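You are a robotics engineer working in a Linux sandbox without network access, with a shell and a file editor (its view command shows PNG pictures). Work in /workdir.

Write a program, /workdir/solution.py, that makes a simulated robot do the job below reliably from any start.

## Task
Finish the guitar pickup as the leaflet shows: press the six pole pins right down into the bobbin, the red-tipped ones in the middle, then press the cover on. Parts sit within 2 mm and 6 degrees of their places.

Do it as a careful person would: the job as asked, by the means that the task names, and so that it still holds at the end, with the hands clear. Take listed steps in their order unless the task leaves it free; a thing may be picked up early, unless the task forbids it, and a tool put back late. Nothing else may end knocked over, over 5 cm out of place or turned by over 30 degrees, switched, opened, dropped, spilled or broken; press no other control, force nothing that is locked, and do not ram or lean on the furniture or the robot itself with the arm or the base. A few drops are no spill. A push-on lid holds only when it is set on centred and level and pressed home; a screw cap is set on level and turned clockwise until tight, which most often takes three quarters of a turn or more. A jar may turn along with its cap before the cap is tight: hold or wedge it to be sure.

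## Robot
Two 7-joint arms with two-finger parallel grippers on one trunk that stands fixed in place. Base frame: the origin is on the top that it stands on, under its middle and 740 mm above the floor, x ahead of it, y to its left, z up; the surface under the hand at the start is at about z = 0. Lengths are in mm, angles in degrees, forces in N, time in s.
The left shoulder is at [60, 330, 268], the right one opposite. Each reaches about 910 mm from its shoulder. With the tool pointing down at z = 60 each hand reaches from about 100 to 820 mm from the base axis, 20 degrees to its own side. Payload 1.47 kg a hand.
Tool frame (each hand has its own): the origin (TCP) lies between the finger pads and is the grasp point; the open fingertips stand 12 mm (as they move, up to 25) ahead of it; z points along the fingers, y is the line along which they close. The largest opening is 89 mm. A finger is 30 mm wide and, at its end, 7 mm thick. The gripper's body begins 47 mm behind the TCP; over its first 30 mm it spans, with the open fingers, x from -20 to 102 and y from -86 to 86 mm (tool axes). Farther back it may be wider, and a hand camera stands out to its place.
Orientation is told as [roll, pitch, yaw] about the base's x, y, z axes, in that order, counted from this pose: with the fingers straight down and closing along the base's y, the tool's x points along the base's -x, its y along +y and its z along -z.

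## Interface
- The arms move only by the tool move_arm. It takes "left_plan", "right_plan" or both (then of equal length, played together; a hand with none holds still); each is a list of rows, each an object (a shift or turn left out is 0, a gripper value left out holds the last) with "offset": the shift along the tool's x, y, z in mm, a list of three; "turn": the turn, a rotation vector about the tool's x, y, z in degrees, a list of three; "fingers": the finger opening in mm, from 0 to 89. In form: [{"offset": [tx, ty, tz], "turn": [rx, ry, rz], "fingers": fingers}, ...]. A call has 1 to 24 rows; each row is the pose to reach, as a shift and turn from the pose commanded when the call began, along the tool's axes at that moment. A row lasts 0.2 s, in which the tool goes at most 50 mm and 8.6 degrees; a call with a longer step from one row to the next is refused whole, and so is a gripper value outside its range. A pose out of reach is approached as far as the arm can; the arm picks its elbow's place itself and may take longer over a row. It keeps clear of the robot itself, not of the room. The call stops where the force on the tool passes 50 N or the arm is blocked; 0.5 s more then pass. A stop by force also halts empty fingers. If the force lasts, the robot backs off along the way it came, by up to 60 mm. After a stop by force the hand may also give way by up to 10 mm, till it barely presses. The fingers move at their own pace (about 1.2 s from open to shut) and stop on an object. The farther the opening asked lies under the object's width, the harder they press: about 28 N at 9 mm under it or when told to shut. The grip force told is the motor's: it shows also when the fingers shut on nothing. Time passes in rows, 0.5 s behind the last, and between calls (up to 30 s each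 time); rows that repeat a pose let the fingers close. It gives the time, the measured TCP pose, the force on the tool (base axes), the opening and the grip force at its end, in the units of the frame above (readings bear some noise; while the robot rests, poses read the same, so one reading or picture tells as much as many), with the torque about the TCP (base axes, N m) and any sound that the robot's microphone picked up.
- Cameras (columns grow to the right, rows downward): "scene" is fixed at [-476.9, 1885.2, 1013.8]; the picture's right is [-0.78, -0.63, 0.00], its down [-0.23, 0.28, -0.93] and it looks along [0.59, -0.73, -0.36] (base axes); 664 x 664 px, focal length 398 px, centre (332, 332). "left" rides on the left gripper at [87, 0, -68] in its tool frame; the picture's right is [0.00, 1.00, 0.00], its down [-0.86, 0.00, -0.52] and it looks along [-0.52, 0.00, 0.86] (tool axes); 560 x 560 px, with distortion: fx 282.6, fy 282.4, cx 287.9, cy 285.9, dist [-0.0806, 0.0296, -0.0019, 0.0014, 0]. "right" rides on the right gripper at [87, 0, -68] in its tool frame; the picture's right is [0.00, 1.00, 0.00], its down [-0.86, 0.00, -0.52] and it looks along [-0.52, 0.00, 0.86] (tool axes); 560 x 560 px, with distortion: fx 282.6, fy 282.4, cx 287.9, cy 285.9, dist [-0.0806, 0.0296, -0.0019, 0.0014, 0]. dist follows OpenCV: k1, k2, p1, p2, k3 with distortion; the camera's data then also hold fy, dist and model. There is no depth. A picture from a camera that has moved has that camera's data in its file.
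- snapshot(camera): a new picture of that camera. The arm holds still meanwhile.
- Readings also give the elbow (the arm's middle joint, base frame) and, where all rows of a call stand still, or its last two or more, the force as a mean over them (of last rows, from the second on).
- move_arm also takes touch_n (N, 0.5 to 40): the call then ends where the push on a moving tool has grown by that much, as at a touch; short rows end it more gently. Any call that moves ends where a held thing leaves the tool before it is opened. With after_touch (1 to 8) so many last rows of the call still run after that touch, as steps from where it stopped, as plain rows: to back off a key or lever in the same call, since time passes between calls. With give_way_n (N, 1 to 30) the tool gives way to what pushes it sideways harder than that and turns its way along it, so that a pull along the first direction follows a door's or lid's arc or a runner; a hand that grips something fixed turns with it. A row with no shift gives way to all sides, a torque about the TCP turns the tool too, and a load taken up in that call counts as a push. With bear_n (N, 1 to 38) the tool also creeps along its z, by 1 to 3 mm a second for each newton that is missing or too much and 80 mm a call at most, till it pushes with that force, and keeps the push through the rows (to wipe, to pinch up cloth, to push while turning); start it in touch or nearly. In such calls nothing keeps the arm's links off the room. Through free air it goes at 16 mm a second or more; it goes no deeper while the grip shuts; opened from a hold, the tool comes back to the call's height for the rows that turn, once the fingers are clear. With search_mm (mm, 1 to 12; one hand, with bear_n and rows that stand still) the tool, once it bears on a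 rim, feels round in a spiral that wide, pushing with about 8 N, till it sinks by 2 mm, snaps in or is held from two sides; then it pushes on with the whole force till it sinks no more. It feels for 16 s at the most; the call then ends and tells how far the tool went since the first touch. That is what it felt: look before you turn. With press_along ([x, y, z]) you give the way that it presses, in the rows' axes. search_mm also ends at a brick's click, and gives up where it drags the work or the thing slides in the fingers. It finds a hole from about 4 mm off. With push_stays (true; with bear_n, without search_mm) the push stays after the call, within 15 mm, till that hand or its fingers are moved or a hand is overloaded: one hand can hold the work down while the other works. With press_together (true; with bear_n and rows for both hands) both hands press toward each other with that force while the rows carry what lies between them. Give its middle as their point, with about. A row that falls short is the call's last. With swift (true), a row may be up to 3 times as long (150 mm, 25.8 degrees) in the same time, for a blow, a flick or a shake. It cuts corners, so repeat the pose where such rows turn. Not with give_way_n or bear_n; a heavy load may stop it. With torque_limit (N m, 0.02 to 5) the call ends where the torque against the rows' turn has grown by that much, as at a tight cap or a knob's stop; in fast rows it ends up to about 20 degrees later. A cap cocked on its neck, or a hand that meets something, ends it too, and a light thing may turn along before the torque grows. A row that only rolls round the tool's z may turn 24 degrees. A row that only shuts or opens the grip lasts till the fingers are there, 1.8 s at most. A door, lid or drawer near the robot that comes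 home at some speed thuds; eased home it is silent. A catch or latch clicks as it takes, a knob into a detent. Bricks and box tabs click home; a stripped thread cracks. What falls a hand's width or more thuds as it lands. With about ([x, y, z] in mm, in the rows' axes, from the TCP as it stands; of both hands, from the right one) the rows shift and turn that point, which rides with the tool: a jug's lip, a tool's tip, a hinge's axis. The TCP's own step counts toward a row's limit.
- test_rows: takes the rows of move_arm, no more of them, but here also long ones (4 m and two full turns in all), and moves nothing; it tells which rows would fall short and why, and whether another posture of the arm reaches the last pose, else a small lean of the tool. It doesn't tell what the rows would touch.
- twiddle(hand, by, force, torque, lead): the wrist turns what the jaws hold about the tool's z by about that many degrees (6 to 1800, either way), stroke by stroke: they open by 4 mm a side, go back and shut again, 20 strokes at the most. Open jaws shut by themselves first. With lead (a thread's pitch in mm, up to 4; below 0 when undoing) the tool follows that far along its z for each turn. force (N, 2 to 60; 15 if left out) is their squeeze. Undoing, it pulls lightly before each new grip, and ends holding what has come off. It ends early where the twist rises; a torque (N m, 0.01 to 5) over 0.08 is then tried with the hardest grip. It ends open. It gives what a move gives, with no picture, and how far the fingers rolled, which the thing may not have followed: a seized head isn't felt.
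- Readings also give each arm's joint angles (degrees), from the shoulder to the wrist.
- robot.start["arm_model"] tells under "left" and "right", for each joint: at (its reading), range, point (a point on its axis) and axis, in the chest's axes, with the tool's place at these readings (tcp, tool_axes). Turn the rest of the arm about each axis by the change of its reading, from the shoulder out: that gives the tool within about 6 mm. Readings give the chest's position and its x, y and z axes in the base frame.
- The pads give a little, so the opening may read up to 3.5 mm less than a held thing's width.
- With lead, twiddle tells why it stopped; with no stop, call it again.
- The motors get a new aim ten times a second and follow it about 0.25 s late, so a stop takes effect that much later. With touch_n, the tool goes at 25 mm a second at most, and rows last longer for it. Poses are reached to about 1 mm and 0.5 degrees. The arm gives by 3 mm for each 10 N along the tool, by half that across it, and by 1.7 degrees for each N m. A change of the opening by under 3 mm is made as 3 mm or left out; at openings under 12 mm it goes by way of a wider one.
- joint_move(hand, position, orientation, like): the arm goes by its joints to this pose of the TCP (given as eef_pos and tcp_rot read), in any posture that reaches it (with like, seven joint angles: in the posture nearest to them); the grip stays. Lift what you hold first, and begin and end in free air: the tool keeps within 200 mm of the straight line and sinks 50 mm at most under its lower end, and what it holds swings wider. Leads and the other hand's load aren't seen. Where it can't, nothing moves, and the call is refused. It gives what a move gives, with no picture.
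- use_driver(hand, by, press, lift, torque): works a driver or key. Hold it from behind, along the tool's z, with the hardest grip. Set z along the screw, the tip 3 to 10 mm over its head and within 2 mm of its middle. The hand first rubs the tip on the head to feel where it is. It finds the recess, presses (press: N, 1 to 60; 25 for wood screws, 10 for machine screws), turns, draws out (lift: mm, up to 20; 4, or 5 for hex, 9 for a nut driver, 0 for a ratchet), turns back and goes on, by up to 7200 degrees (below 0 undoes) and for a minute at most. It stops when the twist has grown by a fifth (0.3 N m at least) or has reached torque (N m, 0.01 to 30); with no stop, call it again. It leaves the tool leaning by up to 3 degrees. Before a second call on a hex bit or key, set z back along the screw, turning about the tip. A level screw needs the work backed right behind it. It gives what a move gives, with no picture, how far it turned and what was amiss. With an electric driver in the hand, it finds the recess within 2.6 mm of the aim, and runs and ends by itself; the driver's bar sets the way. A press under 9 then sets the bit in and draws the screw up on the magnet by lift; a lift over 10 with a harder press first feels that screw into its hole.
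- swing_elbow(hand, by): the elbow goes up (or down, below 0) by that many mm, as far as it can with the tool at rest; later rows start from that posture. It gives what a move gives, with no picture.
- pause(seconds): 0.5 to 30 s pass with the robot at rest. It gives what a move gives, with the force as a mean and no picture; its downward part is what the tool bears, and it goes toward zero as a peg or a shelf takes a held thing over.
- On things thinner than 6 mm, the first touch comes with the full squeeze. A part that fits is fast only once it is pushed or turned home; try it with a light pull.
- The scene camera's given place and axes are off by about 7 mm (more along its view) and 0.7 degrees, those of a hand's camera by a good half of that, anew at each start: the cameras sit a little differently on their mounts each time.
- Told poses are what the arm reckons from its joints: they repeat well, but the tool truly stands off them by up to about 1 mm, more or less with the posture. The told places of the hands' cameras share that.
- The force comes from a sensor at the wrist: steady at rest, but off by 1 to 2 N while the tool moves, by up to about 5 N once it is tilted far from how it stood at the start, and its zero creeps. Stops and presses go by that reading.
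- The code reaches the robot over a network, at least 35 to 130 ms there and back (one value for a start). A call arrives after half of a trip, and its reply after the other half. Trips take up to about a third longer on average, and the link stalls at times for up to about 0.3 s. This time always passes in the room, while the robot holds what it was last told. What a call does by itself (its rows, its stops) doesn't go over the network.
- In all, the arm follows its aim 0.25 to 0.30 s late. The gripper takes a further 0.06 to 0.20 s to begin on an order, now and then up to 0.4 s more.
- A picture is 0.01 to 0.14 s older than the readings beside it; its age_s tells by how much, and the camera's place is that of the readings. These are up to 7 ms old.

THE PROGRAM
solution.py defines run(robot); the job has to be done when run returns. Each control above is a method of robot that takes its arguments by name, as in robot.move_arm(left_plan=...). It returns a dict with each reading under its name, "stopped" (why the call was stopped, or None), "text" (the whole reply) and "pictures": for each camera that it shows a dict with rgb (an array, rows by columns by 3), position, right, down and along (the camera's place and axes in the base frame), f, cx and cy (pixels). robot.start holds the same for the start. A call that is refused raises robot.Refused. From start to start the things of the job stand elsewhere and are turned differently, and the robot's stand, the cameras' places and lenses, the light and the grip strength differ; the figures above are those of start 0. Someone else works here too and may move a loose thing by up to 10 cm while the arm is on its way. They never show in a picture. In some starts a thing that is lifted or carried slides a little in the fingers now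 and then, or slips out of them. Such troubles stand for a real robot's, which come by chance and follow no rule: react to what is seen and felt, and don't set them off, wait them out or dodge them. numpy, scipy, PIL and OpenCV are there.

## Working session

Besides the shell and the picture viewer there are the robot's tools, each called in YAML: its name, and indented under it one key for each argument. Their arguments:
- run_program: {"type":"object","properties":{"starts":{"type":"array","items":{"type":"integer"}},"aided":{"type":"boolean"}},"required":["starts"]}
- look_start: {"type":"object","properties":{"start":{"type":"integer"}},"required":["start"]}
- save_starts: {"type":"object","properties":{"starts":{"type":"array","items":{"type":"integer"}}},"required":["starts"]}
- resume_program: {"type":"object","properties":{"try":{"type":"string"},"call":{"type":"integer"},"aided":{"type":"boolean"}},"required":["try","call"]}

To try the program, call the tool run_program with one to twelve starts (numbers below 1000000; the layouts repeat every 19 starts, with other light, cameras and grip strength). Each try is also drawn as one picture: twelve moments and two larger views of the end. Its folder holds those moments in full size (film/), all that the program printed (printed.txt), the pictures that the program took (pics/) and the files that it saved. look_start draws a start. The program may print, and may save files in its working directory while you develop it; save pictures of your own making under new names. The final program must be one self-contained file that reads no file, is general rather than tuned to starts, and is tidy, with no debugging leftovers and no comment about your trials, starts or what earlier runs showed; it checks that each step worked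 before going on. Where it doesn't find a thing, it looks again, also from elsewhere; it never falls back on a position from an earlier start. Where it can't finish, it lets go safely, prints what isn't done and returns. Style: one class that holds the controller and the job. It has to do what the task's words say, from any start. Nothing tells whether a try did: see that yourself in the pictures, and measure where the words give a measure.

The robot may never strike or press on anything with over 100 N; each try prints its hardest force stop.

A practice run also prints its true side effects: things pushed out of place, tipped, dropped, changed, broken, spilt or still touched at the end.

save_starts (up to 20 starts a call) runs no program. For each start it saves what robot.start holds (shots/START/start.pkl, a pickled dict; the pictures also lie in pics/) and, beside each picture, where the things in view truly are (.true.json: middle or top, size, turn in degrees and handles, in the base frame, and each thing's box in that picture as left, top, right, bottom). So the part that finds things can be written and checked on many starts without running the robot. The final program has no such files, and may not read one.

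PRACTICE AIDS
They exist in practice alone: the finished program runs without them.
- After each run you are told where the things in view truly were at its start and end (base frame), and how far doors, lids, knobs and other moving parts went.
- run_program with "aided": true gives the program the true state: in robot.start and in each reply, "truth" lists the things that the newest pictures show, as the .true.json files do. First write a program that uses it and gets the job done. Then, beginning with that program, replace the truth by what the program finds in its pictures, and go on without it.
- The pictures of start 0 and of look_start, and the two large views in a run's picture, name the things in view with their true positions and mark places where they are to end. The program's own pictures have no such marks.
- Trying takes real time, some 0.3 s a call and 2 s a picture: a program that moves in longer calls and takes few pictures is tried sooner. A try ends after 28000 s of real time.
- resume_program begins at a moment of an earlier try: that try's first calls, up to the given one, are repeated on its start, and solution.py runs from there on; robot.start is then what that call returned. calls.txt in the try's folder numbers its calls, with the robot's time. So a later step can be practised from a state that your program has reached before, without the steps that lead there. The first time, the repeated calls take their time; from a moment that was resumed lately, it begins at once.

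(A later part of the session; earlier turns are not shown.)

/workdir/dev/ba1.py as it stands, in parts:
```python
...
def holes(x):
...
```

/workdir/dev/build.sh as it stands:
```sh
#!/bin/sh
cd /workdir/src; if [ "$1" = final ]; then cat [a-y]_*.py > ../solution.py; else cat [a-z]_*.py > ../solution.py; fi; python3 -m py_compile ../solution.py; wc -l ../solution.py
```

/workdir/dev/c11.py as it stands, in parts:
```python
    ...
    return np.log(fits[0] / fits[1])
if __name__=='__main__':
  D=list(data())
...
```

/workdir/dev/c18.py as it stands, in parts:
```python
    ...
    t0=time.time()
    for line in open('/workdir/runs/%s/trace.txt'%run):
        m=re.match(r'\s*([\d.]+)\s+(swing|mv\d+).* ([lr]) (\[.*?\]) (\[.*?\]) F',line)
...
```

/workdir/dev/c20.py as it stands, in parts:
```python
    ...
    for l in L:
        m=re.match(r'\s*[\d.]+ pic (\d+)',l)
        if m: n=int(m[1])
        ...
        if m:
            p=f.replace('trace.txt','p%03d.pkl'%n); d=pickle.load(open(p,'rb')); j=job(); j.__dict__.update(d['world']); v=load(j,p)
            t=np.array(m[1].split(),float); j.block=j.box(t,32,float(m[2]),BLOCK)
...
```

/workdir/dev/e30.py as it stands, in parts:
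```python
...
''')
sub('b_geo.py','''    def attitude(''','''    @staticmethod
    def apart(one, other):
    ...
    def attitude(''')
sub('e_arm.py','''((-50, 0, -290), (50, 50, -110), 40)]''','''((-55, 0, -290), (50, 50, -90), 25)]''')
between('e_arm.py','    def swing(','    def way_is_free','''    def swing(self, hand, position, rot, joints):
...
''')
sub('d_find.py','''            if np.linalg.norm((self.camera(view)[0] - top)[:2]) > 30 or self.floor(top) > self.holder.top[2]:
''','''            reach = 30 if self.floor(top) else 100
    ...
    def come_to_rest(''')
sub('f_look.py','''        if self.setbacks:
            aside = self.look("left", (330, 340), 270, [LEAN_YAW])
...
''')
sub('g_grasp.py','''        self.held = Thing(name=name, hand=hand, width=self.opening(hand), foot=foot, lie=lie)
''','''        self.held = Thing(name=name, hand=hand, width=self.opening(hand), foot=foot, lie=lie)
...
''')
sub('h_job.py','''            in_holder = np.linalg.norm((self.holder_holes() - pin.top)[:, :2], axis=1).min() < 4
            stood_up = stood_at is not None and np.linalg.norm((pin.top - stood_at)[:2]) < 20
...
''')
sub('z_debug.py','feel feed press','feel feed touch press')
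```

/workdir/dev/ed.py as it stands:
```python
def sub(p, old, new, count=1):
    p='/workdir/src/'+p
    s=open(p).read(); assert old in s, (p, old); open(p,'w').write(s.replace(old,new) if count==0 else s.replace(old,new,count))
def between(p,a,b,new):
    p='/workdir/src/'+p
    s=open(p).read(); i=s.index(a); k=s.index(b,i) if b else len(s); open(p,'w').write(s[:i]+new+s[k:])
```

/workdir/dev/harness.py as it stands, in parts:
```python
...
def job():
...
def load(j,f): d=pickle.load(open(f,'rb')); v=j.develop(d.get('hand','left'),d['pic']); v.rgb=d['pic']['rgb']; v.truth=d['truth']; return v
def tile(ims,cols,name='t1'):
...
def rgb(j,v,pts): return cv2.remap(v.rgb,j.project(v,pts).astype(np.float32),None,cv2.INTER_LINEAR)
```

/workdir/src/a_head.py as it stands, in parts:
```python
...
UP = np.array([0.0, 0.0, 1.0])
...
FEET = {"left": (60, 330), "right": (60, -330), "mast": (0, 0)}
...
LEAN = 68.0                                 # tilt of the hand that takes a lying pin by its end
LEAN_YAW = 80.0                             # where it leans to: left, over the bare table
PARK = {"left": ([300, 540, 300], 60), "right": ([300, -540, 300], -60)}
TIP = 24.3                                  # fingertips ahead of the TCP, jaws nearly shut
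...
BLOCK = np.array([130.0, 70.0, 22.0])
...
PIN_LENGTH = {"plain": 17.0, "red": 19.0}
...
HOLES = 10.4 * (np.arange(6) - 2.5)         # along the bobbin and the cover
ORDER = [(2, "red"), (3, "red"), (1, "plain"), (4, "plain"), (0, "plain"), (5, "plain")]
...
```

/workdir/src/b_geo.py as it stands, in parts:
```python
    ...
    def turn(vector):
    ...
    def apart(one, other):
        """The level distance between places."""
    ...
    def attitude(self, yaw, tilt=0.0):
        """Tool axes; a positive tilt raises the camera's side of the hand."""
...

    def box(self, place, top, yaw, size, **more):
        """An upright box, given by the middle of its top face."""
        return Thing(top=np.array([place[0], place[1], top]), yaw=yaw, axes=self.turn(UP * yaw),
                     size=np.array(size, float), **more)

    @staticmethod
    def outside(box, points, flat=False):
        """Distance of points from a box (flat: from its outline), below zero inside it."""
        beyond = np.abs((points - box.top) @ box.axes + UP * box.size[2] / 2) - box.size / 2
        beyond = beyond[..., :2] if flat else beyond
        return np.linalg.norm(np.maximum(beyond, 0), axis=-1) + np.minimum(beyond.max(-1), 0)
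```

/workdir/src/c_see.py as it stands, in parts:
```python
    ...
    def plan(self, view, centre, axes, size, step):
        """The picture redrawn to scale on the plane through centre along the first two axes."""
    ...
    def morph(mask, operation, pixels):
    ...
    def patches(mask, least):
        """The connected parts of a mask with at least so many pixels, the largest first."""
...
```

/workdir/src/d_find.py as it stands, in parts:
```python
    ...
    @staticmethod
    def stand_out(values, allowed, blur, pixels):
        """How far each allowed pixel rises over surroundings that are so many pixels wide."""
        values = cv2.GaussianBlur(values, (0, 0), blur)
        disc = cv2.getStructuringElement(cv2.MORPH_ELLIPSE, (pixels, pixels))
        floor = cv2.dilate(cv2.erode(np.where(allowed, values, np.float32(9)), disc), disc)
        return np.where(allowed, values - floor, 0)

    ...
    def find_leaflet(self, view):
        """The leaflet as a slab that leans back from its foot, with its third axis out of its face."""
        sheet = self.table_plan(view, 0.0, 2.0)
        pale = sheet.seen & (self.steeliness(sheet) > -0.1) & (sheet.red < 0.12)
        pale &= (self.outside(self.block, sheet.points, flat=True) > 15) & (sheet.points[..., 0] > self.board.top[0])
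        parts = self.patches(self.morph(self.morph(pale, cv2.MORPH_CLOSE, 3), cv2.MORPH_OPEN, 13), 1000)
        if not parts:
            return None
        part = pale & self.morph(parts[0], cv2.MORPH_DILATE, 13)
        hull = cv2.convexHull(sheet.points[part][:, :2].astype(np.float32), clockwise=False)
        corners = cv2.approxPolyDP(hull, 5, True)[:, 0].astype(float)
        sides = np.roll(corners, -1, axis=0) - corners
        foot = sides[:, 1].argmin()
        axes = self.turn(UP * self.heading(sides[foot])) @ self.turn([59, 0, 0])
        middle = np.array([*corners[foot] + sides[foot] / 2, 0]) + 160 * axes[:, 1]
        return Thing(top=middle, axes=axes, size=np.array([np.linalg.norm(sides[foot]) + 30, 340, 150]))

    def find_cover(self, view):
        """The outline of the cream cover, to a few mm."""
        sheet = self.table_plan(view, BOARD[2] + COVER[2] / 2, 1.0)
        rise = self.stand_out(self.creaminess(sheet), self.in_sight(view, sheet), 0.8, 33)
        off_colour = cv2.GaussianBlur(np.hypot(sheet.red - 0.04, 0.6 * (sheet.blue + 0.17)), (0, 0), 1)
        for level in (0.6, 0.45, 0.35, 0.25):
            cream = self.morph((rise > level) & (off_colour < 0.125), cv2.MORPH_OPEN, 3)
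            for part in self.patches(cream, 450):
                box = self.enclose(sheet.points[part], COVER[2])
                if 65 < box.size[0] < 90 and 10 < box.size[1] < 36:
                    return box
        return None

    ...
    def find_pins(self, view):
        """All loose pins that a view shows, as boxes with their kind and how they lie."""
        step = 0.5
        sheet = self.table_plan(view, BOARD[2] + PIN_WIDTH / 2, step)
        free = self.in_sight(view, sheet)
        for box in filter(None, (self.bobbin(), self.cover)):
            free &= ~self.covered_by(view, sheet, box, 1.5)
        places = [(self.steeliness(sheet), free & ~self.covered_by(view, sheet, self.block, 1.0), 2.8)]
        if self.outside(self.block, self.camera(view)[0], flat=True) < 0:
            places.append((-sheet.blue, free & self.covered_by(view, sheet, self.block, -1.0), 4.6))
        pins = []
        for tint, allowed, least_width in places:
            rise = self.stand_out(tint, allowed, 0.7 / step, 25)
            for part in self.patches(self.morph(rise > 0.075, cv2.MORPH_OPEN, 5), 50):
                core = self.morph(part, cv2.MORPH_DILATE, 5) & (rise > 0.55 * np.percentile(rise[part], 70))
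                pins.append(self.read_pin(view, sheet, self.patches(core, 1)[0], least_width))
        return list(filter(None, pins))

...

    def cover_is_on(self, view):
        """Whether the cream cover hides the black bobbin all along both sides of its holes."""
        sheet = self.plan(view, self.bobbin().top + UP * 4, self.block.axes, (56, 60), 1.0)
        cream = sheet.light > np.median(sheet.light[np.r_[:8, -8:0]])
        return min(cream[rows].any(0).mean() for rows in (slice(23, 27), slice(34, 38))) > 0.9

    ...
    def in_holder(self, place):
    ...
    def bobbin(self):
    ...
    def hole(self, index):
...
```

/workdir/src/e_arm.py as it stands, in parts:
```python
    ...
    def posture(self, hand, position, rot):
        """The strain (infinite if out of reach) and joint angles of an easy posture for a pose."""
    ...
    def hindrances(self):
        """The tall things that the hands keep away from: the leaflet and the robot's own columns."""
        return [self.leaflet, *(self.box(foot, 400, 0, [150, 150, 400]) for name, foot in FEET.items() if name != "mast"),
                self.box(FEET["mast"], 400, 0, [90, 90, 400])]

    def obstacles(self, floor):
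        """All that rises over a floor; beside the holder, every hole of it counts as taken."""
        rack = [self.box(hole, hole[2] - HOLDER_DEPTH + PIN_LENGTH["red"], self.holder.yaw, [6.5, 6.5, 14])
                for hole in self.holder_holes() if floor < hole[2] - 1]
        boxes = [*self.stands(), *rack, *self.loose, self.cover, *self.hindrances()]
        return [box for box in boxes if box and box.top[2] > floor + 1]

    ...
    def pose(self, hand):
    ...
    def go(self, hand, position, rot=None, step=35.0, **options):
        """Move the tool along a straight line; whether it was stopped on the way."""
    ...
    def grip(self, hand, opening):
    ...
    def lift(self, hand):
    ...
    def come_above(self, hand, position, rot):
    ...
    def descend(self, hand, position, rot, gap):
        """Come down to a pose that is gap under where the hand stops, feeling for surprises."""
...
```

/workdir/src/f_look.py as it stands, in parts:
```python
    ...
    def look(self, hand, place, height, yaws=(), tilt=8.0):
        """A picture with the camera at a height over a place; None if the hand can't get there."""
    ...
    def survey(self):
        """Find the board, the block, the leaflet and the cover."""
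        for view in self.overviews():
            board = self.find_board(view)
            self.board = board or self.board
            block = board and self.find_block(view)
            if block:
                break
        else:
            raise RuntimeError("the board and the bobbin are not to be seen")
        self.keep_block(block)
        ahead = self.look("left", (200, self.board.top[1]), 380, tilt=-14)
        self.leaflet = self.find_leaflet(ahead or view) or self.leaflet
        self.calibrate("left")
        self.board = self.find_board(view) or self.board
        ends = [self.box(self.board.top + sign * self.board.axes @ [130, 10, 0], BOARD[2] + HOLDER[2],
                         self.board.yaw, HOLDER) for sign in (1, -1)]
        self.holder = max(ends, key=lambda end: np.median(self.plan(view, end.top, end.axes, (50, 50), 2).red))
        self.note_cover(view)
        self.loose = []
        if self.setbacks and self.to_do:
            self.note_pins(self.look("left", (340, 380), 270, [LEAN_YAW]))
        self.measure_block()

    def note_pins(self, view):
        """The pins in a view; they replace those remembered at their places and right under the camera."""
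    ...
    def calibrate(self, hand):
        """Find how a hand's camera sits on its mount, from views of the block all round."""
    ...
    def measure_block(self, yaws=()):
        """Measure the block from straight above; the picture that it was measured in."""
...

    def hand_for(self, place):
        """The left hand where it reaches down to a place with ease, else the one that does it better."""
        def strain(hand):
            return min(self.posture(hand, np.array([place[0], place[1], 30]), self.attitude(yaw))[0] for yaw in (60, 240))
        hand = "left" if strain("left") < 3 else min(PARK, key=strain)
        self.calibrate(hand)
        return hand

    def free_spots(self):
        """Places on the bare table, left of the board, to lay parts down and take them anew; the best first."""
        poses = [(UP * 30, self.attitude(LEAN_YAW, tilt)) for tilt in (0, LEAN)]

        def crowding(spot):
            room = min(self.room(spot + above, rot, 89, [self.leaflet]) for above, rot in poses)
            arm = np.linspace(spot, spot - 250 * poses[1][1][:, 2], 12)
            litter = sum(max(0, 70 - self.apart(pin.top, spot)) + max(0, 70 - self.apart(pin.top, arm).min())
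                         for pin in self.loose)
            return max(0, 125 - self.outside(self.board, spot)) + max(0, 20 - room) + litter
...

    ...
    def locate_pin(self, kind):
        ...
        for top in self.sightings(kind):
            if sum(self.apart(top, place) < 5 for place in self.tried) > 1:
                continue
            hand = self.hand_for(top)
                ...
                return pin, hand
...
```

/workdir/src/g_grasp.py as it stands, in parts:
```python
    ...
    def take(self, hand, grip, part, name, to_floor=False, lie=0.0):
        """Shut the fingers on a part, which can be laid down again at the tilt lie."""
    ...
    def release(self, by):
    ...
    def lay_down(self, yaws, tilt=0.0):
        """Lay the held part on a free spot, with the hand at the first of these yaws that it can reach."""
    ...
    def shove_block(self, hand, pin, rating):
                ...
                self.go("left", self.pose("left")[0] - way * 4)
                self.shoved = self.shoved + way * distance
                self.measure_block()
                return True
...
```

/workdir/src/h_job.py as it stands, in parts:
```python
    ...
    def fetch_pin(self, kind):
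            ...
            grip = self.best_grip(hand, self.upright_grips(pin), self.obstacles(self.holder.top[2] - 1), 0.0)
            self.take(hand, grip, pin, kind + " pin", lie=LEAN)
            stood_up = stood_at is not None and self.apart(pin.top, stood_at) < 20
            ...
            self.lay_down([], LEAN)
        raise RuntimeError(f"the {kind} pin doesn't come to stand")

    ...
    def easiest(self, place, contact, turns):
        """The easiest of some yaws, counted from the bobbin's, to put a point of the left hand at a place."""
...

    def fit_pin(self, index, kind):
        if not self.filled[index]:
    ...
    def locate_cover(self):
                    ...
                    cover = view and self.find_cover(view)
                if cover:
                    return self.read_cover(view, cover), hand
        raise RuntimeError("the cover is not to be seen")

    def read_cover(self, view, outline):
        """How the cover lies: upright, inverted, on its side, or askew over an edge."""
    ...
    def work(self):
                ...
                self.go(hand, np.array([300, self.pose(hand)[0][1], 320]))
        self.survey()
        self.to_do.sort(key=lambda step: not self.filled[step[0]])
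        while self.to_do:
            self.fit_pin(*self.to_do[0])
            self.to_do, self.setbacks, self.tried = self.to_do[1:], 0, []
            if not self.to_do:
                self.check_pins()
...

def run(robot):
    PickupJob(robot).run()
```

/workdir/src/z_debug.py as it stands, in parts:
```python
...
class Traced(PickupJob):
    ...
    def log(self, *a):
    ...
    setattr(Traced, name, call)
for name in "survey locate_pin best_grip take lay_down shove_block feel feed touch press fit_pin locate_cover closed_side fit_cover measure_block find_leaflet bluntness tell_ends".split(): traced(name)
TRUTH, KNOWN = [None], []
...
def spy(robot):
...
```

View /workdir/pics/t1.png

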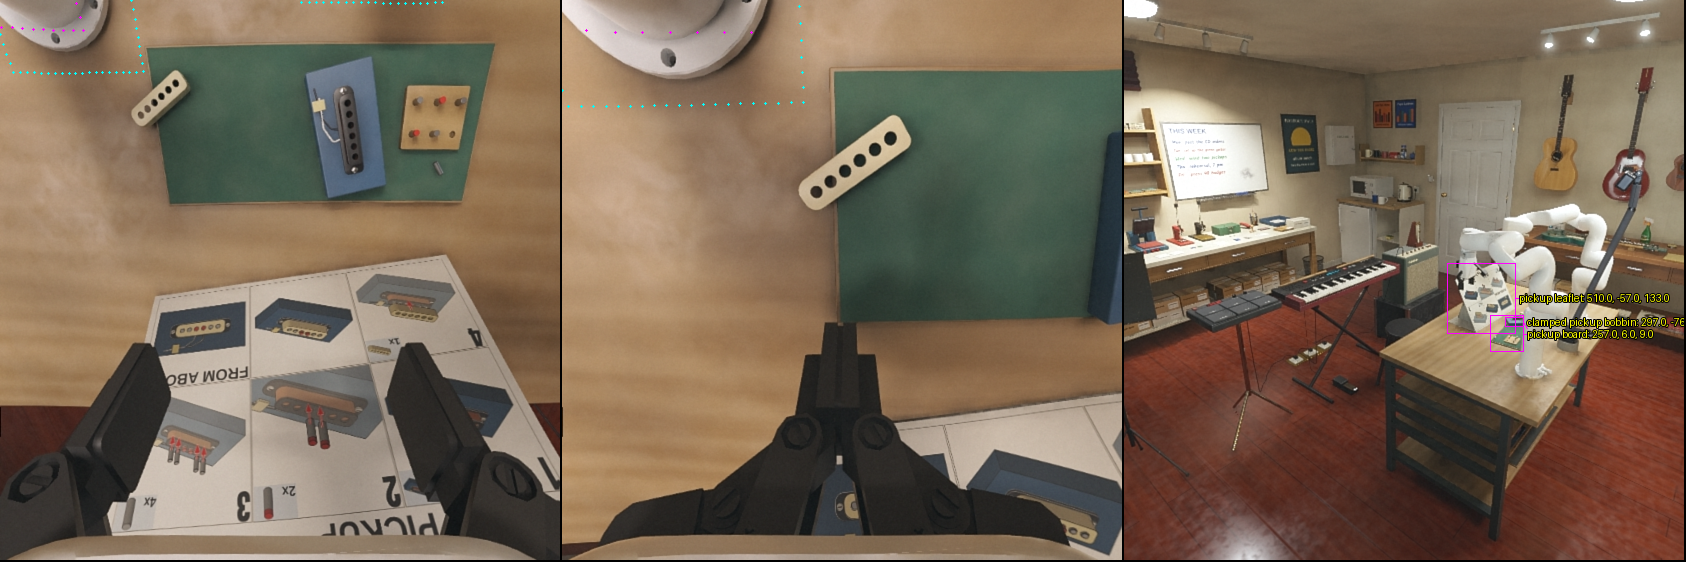

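```bash
cd /workdir; python3 - <<'E'
import re,numpy as np,pickle,glob
for l in open('/workdir/runs/028_start105/trace.txt'):
    m=re.search(r' F (\[.*?\])',l)
    if m and ('swing' in l or 'bear' not in l) and np.linalg.norm(eval(m[1]))>3.5: print(re.sub(' +',' ',l)[:150].strip())
last=None
for f in sorted(glob.glob('/workdir/runs/028_start105/p*.pkl')):
    for t in pickle.load(open(f,'rb'))['truth']:
        if 'leaflet' in t['name']:
            k=(t['centre'],t['yaw'])
            if k!=last: print(f[-8:],k)
            last=k
E
grep -m3 "find_leaflet" runs/028_start105/trace.txt
```

```text
p001.pkl ([481.0, -57.0, 133.0], -81.0)
p027.pkl ([482.0, -57.0, 133.0], -82.0)
   9.3 find_leaflet (<hand=left position=[200.5 -52.7 379.8]>) -> <top=[467.  -65.5 137.1]>
 746.4 find_leaflet (<hand=left position=[197.3 -53.9 384.8]>) -> <top=[474.6 -62.9 137.1]>
 756.2 find_leaflet (<hand=left position=[197.1 -55.4 383.6]>) -> <top=[474.3 -71.7 137.1]>
```

```bash
cd /workdir; awk '/ pic 22/,/ pic 27/' runs/028_start105/trace.txt | grep -v " mv1 " | sed -e 's/  */ /g' | cut -c1-130 | tail -42; python3 - <<'E'
import pickle,glob
for f in sorted(glob.glob('/workdir/runs/028_start105/p02*.pkl')):
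    print(f[-8:],[(t['centre'],t['yaw']) for t in pickle.load(open(f,'rb'))['truth'] if 'leaflet' in t['name']],end=' ')
E
```

```text
 169.8 pic 22
 172.2 swing r [151.8, -72.2, 211.3] [-0.3, 8.0, -134.9] F [0.2, -0.1, 0.0] op 88.9 
 172.2 pic 23
 174.8 swing r [205.9, -90.0, 177.8] [-0.1, 11.1, -89.9] F [0.0, -0.1, 0.3] op 88.9 
 174.8 pic 24
 178.9 swing r [251.2, 102.2, 122.5] [-0.1, 7.8, 0.0] F [-0.1, 0.2, 0.2] op 88.9 
 178.9 pic 25
 178.9 locate_pin (plain) -> (<top=[173. 105.4 30. ] yaw=90.75 kind=plain standing=True>, right)
 178.9 best_grip (right, , 0.00) -> <position=[173. 105.4 48.3] opening=14 cost=0.00 width=6.00 room=15.35 rating=-3.00 aside=[-1.
 181.1 mv2 r [251.2, 101.8, 136.9] [0.0, 7.8, -0.2] F [0.3, -0.3, 0.2] op 88.9 
 185.8 swing r [172.7, 105.5, 133.9] [0.1, -0.2, -179.1] F [0.1, 0.2, 0.0] op 88.9 
 188.7 mv2 r [173.0, 105.2, 102.8] [0.1, 0.3, -179.5] F [-0.1, -0.3, 0.3] op 14.3 
 191.3 mv10 touc=6 r [173.8, 105.7, 59.2] [0.0, -0.2, -179.1] F [0.0, 0.0, 0.1] op 14.3 
 194.1 mv11 touc=2.0 r [172.9, 104.9, 47.9] [0.0, -0.2, -179.1] F [0.1, -0.1, -0.1] op 14.3 
 194.1 feel (right, [173. 105.4 48.3]) -> None
 196.2 take (right, <position=[173. 105.4 48.3] opening=14 cost=0.00 width=6.00 room=15.35 rating=-3.00 aside=[-1. -0. -0.]>, <top
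 202.7 mv6 r [172.2, 105.3, 134.6] [0.0, -0.2, -179.1] F [0.2, 0.0, 0.0] op 6.5 
 205.8 swing r [339.5, 308.0, 133.5] [-0.3, 67.8, -100.4] F [-0.1, -0.3, 0.1] op 6.5 
 207.2 mv4 r [339.6, 308.2, 54.5] [-0.1, 68.3, -100.3] F [0.1, -0.2, 0.0] op 6.5 
 212.6 mv24 touc=2.0 r [339.7, 310.7, 32.9] [0.4, 68.8, -99.8] F [0.0, -0.2, 0.3] op 6.5 
 214.6 mv12 touc=2.0 r [340.0, 311.6, 33.5] [0.9, 69.2, -99.2] F [-0.1, -0.4, 0.1] op 6.5 row 7 (right hand): the arm was blocked 
 214.6 feel (right, [339.4 308. 21. ]) -> 12.49
 217.2 mv4 r [340.1, 311.5, 52.8] [0.9, 69.2, -99.2] F [0.2, -0.4, 0.0] op 16.1 
 218.8 mv5 r [339.9, 311.0, 132.8] [1.0, 69.1, -99.1] F [0.2, -0.2, -0.1] op 16.1 
 218.8 lay_down (68.00) -> None
 222.0 swing r [243.4, 91.6, 190.2] [0.3, 0.0, -100.1] F [0.0, 0.1, -0.1] op 16.1 
 225.5 swing r [299.5, -540.4, 299.7] [0.0, 0.2, -60.1] F [0.2, 0.5, 0.1] op 16.1 
 227.0 swing l [363.4, 413.4, 95.0] [0.2, 8.1, 79.8] F [-0.1, 0.0, -0.4] op 0.0 
 227.0 pic 26 plain[344, 326, 3] y-8 t90;
 227.0 locate_pin (plain) -> (<top=[342.6 325.1 6. ] yaw=81.32 kind=plain standing=False pointed=False>, left)
 228.9 mv4 l [362.9, 413.9, 136.1] [0.0, 8.1, 79.8] F [0.1, 0.1, -0.2] op 0.0 
 233.2 swing l [327.6, 257.2, 138.5] [-0.1, -35.0, -98.6] F [-0.6, 0.0, -0.4] op 0.0 
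 236.2 mv2 l [327.0, 257.4, 106.3] [-0.1, -35.1, -98.6] F [-0.6, -0.2, -0.6] op 88.9 
 240.0 mv16 touc=6 l [327.4, 257.7, 32.7] [-0.1, -35.0, -98.6] F [-0.6, -0.2, -0.4] op 88.9 
 240.0 pic 27
p020.pkl [([481.0, -57.0, 133.0], -81.0)] p021.pkl [([481.0, -57.0, 133.0], -81.0)] p022.pkl [([481.0, -57.0, 133.0], -81.0)] p023.pkl [([481.0, -57.0, 133.0], -81.0)] p024.pkl [([481.0, -57.0, 133.0], -81.0)] p025.pkl [([481.0, -57.0, 133.0], -81.0)] p026.pkl [] p027.pkl [([482.0, -57.0, 133.0], -82.0)] p028.pkl [] p029.pkl [] 
```

```bash
cd /workdir/dev; cat > e31.py <<'E'
from ed import *
sub('b_geo.py','''    def box(self, place, top, yaw, size, **more):
        """An upright box, given by the middle of its top face."""
        return Thing(top=np.array([place[0], place[1], top]), yaw=yaw, axes=self.turn(UP * yaw),
                     size=np.array(size, float), **more)
''','''    def box(self, place, top, yaw, size, padding=0.0, **more):
        """An upright box, given by the middle of its top face."""
        return Thing(top=np.array([place[0], place[1], top]), yaw=yaw, axes=self.turn(UP * yaw),
                     size=np.array(size, float), padding=padding, **more)
''')
sub('b_geo.py','np.minimum(beyond.max(-1), 0)','np.minimum(beyond.max(-1), 0) - box.padding')
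sub('d_find.py','''size=np.array([np.linalg.norm(sides[foot]) + 30, 340, 150]))''','''size=np.array([np.linalg.norm(sides[foot]) + 30, 340, 150]), padding=0.0)''')
between('e_arm.py','        return [self.leaflet, *(self.box(foot','    def obstacles','''        return [self.leaflet, *(self.box(foot, 350, 0, [0, 0, 350], padding=56) for foot in FEET.values())]

''')
between('f_look.py','    def hand_for(','    def free_spots','''    def tries_at(self, place):
        return sum(self.apart(place, other) < 5 for other in self.tried)

    def hand_for(self, place):
        """The left hand if it reaches a place with ease, else the better one; the other one after a failure."""
        point = np.array([place[0], place[1], 30])
        strains = {hand: min(self.posture(hand, point, self.attitude(yaw))[0] for yaw in (60, 240)) for hand in PARK}
        hand, other = sorted(PARK, key=lambda one: -1 if one == "left" and strains[one] < 3 else strains[one])
        if self.tries_at(place) % 2 and place[1] < 230 and strains[other] < 8:
            hand = other
        self.calibrate(hand)
        return hand

''')
sub('f_look.py','if sum(self.apart(top, place) < 5 for place in self.tried) > 1:','if self.tries_at(top) > 1:')
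sub('g_grasp.py','''                self.shoved = self.shoved + way * distance
''','''                self.shoved, self.tried = self.shoved + way * distance, []
''')
between('h_job.py','            self.take(hand, grip, pin, kind + " pin", lie=LEAN)','        raise RuntimeError(f"the {kind} pin doesn\'t come','''            self.take(hand, grip, pin, kind + " pin", lie=LEAN * (hand == "left"))
            stood_up = stood_at is not None and self.apart(pin.top, stood_at) < 20
            right_way_up = kind == "red" or self.in_holder(pin.top) or stood_up
            if hand == "left" and right_way_up:
                return
            self.lay_down([], self.held.lie)
            stood_at = self.last_place if right_way_up else None
''')
sub('h_job.py','''                if cover:
                    return self.read_cover(view, cover), hand
''','''                if cover:
                    self.tried.append(cover.top)
                    return self.read_cover(view, cover), hand
''')
E
python3 e31.py; cat > c21.py <<'E'
from harness import *
def blocks(runs):
  for f in sorted(sum([glob.glob('/workdir/runs/%s/trace.txt'%a) for a in runs],[])):
    L=open(f).read().split('\n'); n=None
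    for l in L:
        m=re.match(r'\s*[\d.]+ pic (\d+)',l)
        if m: n=int(m[1])
        m=re.match(r'\s*[\d.]+ measure_block .*<top=\[(.*?)\] yaw=(.*?)[ >]',l)
        if m:
            p=f.replace('trace.txt','p%03d.pkl'%n); d=pickle.load(open(p,'rb')); j=job(); j.__dict__.update(d['world']); v=load(j,p)
            for b in (j.board,j.holder,j.leaflet,j.cover):
                if b: b.padding=0
            t=np.array(m[1].split(),float); j.block=j.box(t,32,float(m[2]),BLOCK)
            strays=[t for t in d['truth'] or [] if 'pin' in t['name'] and 44<t['centre'][2]<60 and t['tilt']>12]
            yield p,j,v,strays
if __name__=='__main__':
    ims=[];ok=[]
    for p,j,v,strays in blocks(['02[3-8]_*']):
        sheet=j.plan(v,j.bobbin().top+UP*4,j.block.axes,(96,40),0.25)
        im=np.ascontiguousarray(rgb(j,v,sheet.points)); cv2.putText(im,p[-20:-4],(2,12),0,0.4,(255,255,0),1)
        (ims if strays else ok).append(im)
    print(len(ims),len(ok))
    tile(ims[:16]+ok[5::len(ok)//8][:8],4)
E
python3 c21.py
```

```text
21 401
```

View /workdir/pics/t1.png

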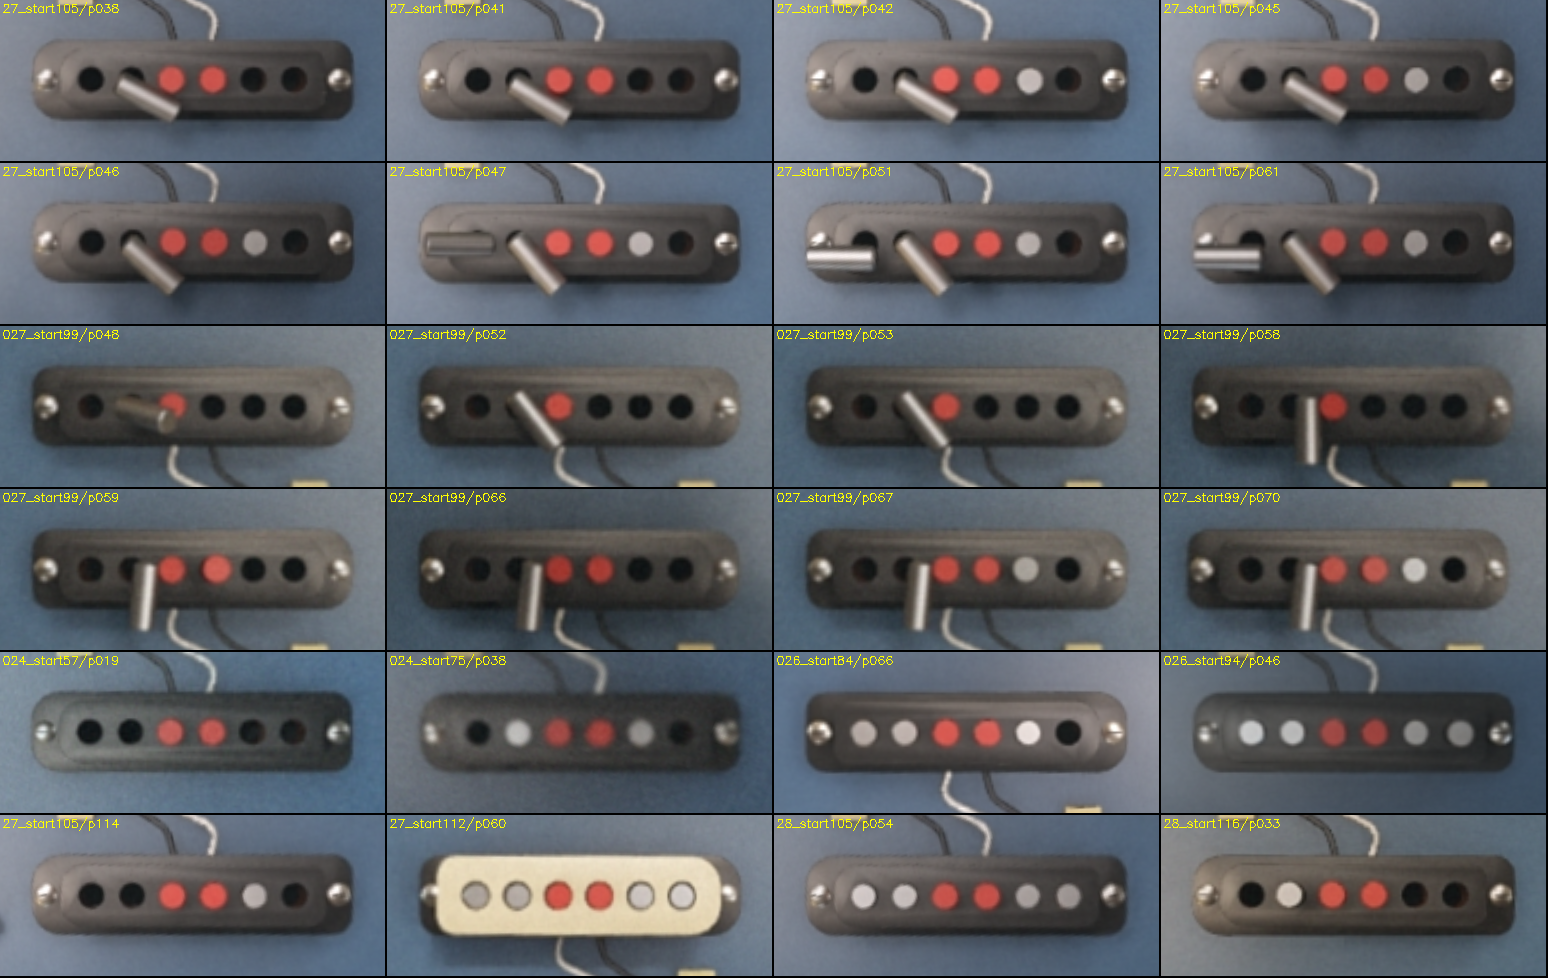

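```bash
cd /workdir/dev; cat > c22.py <<'E'
from c21 import *
def stray(self,view):
    sheet=self.plan(view,self.bobbin().top+UP*4,self.block.axes,(70,17),0.5)
    local=(sheet.points-self.block.top)@self.block.axes
    bare=np.hypot(np.abs(local[...,:1]-HOLES).min(-1),local[...,1])>4.4
    out=[]
    for thr in (0.2,0.3,0.4):
        odd=bare&(sheet.light-np.median(sheet.light[bare])>thr)
        p=self.patches(self.morph(odd,cv2.MORPH_OPEN,3),1)
        out.append(int(p[0].sum()) if p else 0)
    return out
A=[];B=[]
for p,j,v,strays in blocks(['02[3-8]_*']):
    if j.cover_is_on(v): continue
    (A if strays else B).append((stray(j,v),p[14:]))
for a in A: print(a)
for k in range(3): print(sorted(((b[0][k],b[1]) for b in B),reverse=True)[:6])
E
python3 c22.py
```

```text
([898, 630, 423], '027_start105/p038.pkl')
([886, 626, 412], '027_start105/p041.pkl')
([938, 669, 464], '027_start105/p042.pkl')
([1005, 823, 538], '027_start105/p045.pkl')
([1020, 834, 592], '027_start105/p046.pkl')
([767, 583, 336], '027_start105/p047.pkl')
([1078, 697, 474], '027_start105/p051.pkl')
([1097, 777, 590], '027_start105/p061.pkl')
([990, 803, 183], '027_start99/p048.pkl')
([971, 727, 92], '027_start99/p052.pkl')
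([969, 761, 92], '027_start99/p053.pkl')
([1080, 810, 458], '027_start99/p058.pkl')
([976, 791, 145], '027_start99/p059.pkl')
([1076, 769, 391], '027_start99/p066.pkl')
([1065, 853, 295], '027_start99/p067.pkl')
([688, 99, 86], '027_start99/p070.pkl')
([1092, 760, 378], '027_start99/p076.pkl')
([1034, 813, 123], '027_start99/p077.pkl')
([1064, 835, 315], '027_start99/p084.pkl')
([1055, 886, 257], '027_start99/p085.pkl')
([1153, 853, 477], '027_start99/p087.pkl')
[(1259, '027_start102/p049.pkl'), (1244, '027_start102/p027.pkl'), (1236, '027_start102/p051.pkl'), (1236, '027_start102/p022.pkl'), (1232, '027_start110/p035.pkl'), (1232, '027_start102/p037.pkl')]
[(1047, '027_start110/p050.pkl'), (1038, '027_start112/p035.pkl'), (1033, '027_start112/p057.pkl'), (1027, '027_start110/p039.pkl'), (1026, '027_start110/p035.pkl'), (1010, '027_start110/p020.pkl')]
[(819, '027_start110/p039.pkl'), (814, '027_start110/p050.pkl'), (814, '027_start110/p035.pkl'), (795, '027_start110/p016.pkl'), (783, '027_start110/p020.pkl'), (757, '027_start110/p012.pkl')]
```

```bash
cd /workdir/dev; cat > c22.py <<'E'
from c21 import *
def stray(self,view):
    sheet=self.plan(view,self.bobbin().top+UP*4,self.block.axes,(70,17),0.5)
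    local=(sheet.points-self.block.top)@self.block.axes
    bare=np.hypot(np.abs(local[...,:1]-HOLES).min(-1),local[...,1])>4.4
    rise=self.stand_out(sheet.light,bare,1.0,19)
    out=[]
    for thr in (0.15,0.22,0.3):
        p=self.patches(self.morph(rise>thr,cv2.MORPH_OPEN,3),1)
        out.append(int(p[0].sum()) if p else 0)
    return out,rise
A=[];B=[]
for p,j,v,strays in blocks(['02[3-8]_*']):
    if j.cover_is_on(v): continue
    o,r=stray(j,v)
    (A if strays else B).append((o,p[14:],r))
print([a[0] for a in A])
for k in range(3): print(sorted(((b[0][k],b[1]) for b in B),reverse=True)[:6])
B.sort(key=lambda b:-b[0][1])
tile([cv2.resize(x[2]*400,None,fx=2,fy=2) for x in A[:16]+B[:16]],4)
E
python3 c22.py
```

```text
[[199, 186, 168], [214, 197, 179], [209, 194, 182], [215, 200, 181], [181, 168, 157], [161, 147, 133], [182, 154, 141], [175, 169, 135], [248, 32, 26], [273, 155, 141], [252, 147, 140], [475, 215, 159], [271, 152, 142], [544, 236, 152], [264, 155, 142], [258, 174, 135], [598, 225, 147], [451, 128, 116], [420, 116, 111], [451, 130, 115], [676, 452, 127]]
[(836, '027_start110/p039.pkl'), (824, '027_start110/p012.pkl'), (821, '027_start110/p016.pkl'), (818, '026_start80/p025.pkl'), (812, '027_start110/p050.pkl'), (812, '027_start110/p020.pkl')]
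[(633, '027_start110/p039.pkl'), (632, '027_start112/p042.pkl'), (621, '027_start110/p035.pkl'), (613, '027_start110/p050.pkl'), (561, '027_start112/p030.pkl'), (437, '026_start80/p025.pkl')]
[(221, '027_start112/p042.pkl'), (183, '027_start110/p035.pkl'), (167, '026_start80/p055.pkl'), (164, '027_start110/p050.pkl'), (154, '027_start110/p039.pkl'), (149, '026_start80/p025.pkl')]
```

View /workdir/pics/t1.png

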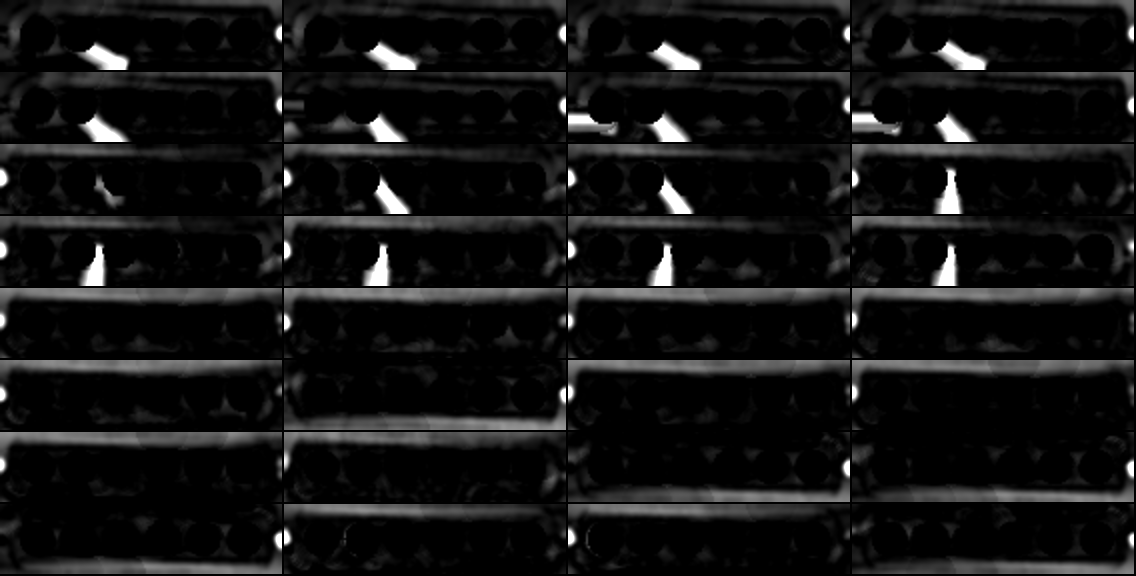

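```bash
cd /workdir/dev; sed -i 's/(70,17)/(64,12)/; s/(0.15,0.22,0.3)/(0.2,0.25,0.3)/' c22.py; python3 c22.py
```

```text
[[107, 100, 94], [109, 102, 91], [104, 98, 95], [114, 106, 97], [87, 77, 74], [65, 61, 56], [78, 73, 68], [77, 77, 67], [36, 19, 8], [95, 90, 87], [93, 90, 87], [190, 108, 100], [95, 91, 89], [190, 112, 95], [98, 92, 89], [88, 85, 81], [195, 102, 87], [53, 52, 45], [66, 45, 45], [103, 51, 45], [212, 136, 51]]
[(268, '027_start110/p039.pkl'), (268, '027_start110/p012.pkl'), (261, '027_start110/p016.pkl'), (257, '027_start110/p035.pkl'), (248, '027_start110/p020.pkl'), (238, '027_start110/p050.pkl')]
[(199, '027_start110/p039.pkl'), (199, '027_start110/p012.pkl'), (198, '027_start110/p016.pkl'), (196, '027_start110/p020.pkl'), (187, '027_start110/p035.pkl'), (178, '027_start100/p077.pkl')]
[(143, '027_start110/p016.pkl'), (139, '027_start110/p039.pkl'), (137, '027_start110/p020.pkl'), (136, '027_start110/p012.pkl'), (126, '027_start110/p035.pkl'), (122, '027_start110/p050.pkl')]
```

```bash
cd /workdir/dev; python3 - <<'E'
from ed import *
sub('d_find.py','''    def stand_out(values, allowed, blur, pixels):
        """How far each allowed pixel rises over surroundings that are so many pixels wide."""
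        values = cv2.GaussianBlur(values, (0, 0), blur)
        disc = cv2.getStructuringElement(cv2.MORPH_ELLIPSE, (pixels, pixels))
        floor = cv2.dilate(cv2.erode(np.where(allowed, values, np.float32(9)), disc), disc)
''','''    def stand_out(values, allowed, blur, pixels):
        """How far each allowed pixel rises over surroundings that are so many pixels wide and high."""
        values = cv2.GaussianBlur(values, (0, 0), blur)
        oval = cv2.getStructuringElement(cv2.MORPH_ELLIPSE, pixels)
        floor = cv2.dilate(cv2.erode(np.where(allowed, values, np.float32(9)), oval), oval)
''')
sub('d_find.py','0.8, 33)','0.8, (33, 33))')
sub('d_find.py','0.7 / step, 25)','0.7 / step, (25, 25))')
E
python3 -c "
import cv2;print(cv2.getStructuringElement(cv2.MORPH_ELLIPSE,(11,1)),cv2.getStructuringElement(cv2.MORPH_ELLIPSE,(11,3)))"
sed -i 's/1.0,19)/1.0,(41,3))/; s/(64,12)/(64,16)/' c22.py; python3 c22.py
```

```text
[[0 0 0 0 0 1 0 0 0 0 0]] [[0 0 0 0 0 1 0 0 0 0 0]
 [1 1 1 1 1 1 1 1 1 1 1]
 [0 0 0 0 0 1 0 0 0 0 0]]
[[173, 167, 159], [172, 166, 157], [174, 166, 158], [195, 185, 178], [158, 148, 140], [122, 113, 109], [199, 179, 154], [156, 144, 141], [35, 23, 10], [145, 138, 132], [142, 133, 127], [169, 162, 152], [155, 146, 138], [160, 156, 151], [151, 146, 134], [140, 131, 125], [164, 159, 148], [25, 16, 0], [14, 0, 0], [70, 55, 47], [32, 18, 7]]
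[(84, '024_start59/p045.pkl'), (68, '026_start80/p052.pkl'), (58, '027_start112/p057.pkl'), (53, '026_start87/p045.pkl'), (51, '026_start92/p051.pkl'), (47, '028_start99/p064.pkl')]
[(73, '024_start59/p045.pkl'), (54, '026_start80/p052.pkl'), (43, '026_start87/p045.pkl'), (41, '028_start120/p040.pkl'), (41, '027_start112/p057.pkl'), (41, '026_start92/p051.pkl')]
[(72, '024_start59/p045.pkl'), (46, '026_start80/p052.pkl'), (34, '028_start99/p064.pkl'), (34, '028_start120/p040.pkl'), (34, '026_start87/p045.pkl'), (32, '028_start115/p040.pkl')]
```

```bash
cd /workdir/dev; cat > e32.py <<'E'
from ed import *
sub('d_find.py','''    def cover_is_on(''','''    def stray_on_bobbin(self, view):
        """Whether something bright lies on the black bobbin beside its holes."""
        sheet = self.plan(view, self.bobbin().top + UP * 4, self.block.axes, (64, 16), 0.5)
        bare = np.all([self.apart(sheet.points, self.hole(index)) > 4.4 for index, _ in ORDER], axis=0)
        return bool(self.patches(self.stand_out(sheet.light, bare, 1.0, (41, 3)) > 0.25, 50))

    def cover_is_on(''')
sub('f_look.py','''            self.note_pins(self.look("left", (340, 380), 270, [LEAN_YAW]))
        self.measure_block()
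''','''            self.note_pins(self.look("left", (340, 380), 270, [LEAN_YAW]))
''')
sub('h_job.py','''    def fit_pin(''','''    def brush_bobbin(self):
        """Sweep the shut fingers across the bobbin, just over the pins that are home, to roll a stray one off."""
        reds = [HOLES[index] for index, kind in ORDER[:2] if (index, kind) not in self.to_do] or [0]
        rot = self.attitude(self.block.yaw + self.easiest(self.bobbin().top, [0, 0, TIP], (0, 180)))
        across = self.block.axes[:, 1] * np.sign(self.block.axes[:, 1] @ (self.board.top - self.block.top))
        self.lift("left")
        self.grip("left", 0)
        for along, kind in ((0, "red"), (min(reds) - 19.5, "plain"), (max(reds) + 19.5, "plain")):
            middle = self.block.top + along * self.block.axes[:, 0] + UP * (PIN_LENGTH[kind] + TIP + 1)
            self.come_above("left", middle - 28 * across, rot)
            self.descend("left", middle - 28 * across, rot, 0)
            self.go("left", middle + 10 * across, step=2, touch_n=4)
            self.go("left", self.pose("left")[0] - 3 * across)

    def fit_pin(''')
sub('h_job.py','''        self.survey()
        self.to_do.sort(''','''        self.survey()
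        view = self.measure_block()
        if self.to_do and self.setbacks and (self.stray_on_bobbin(view) or self.setbacks % 3 == 0):
            self.brush_bobbin()
            self.measure_block()
        self.to_do.sort(''')
sub('z_debug.py','feel feed touch press','feel feed touch brush_bobbin stray_on_bobbin press')
sub('z_debug.py','''def run(robot):
    spy(robot)
''','''SABOTAGE = 0
if SABOTAGE:
    plain_feed, DONE, RNG = Traced.feed, set(), [None]
    def feed(self, position, rot, least, full):
        RNG[0] = RNG[0] or np.random.default_rng(int(abs(self.robot.start["left_eef_pos"][1] * 10)))
        key, rng = len(self.to_do), RNG[0]
        if key in DONE or key not in (5, 3, 1, 0): return plain_feed(self, position, rot, least, full)
        DONE.add(key)
        off = np.r_[rng.uniform(-4, 4, 2), rng.uniform(3, 25)]
        self.go("left", position + off, rot, step=10); self.log("SABOTAGE", off)
        self.release(9); self.robot.pause(seconds=1)
        raise RuntimeError("dropped on purpose")
    Traced.feed = feed
def run(robot):
    spy(robot)
''')
E
python3 e32.py; sed -i 's/^SABOTAGE = 0/SABOTAGE = 1/' ../src/z_debug.py; ./build.sh
```

```text
1356 ../solution.py
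```

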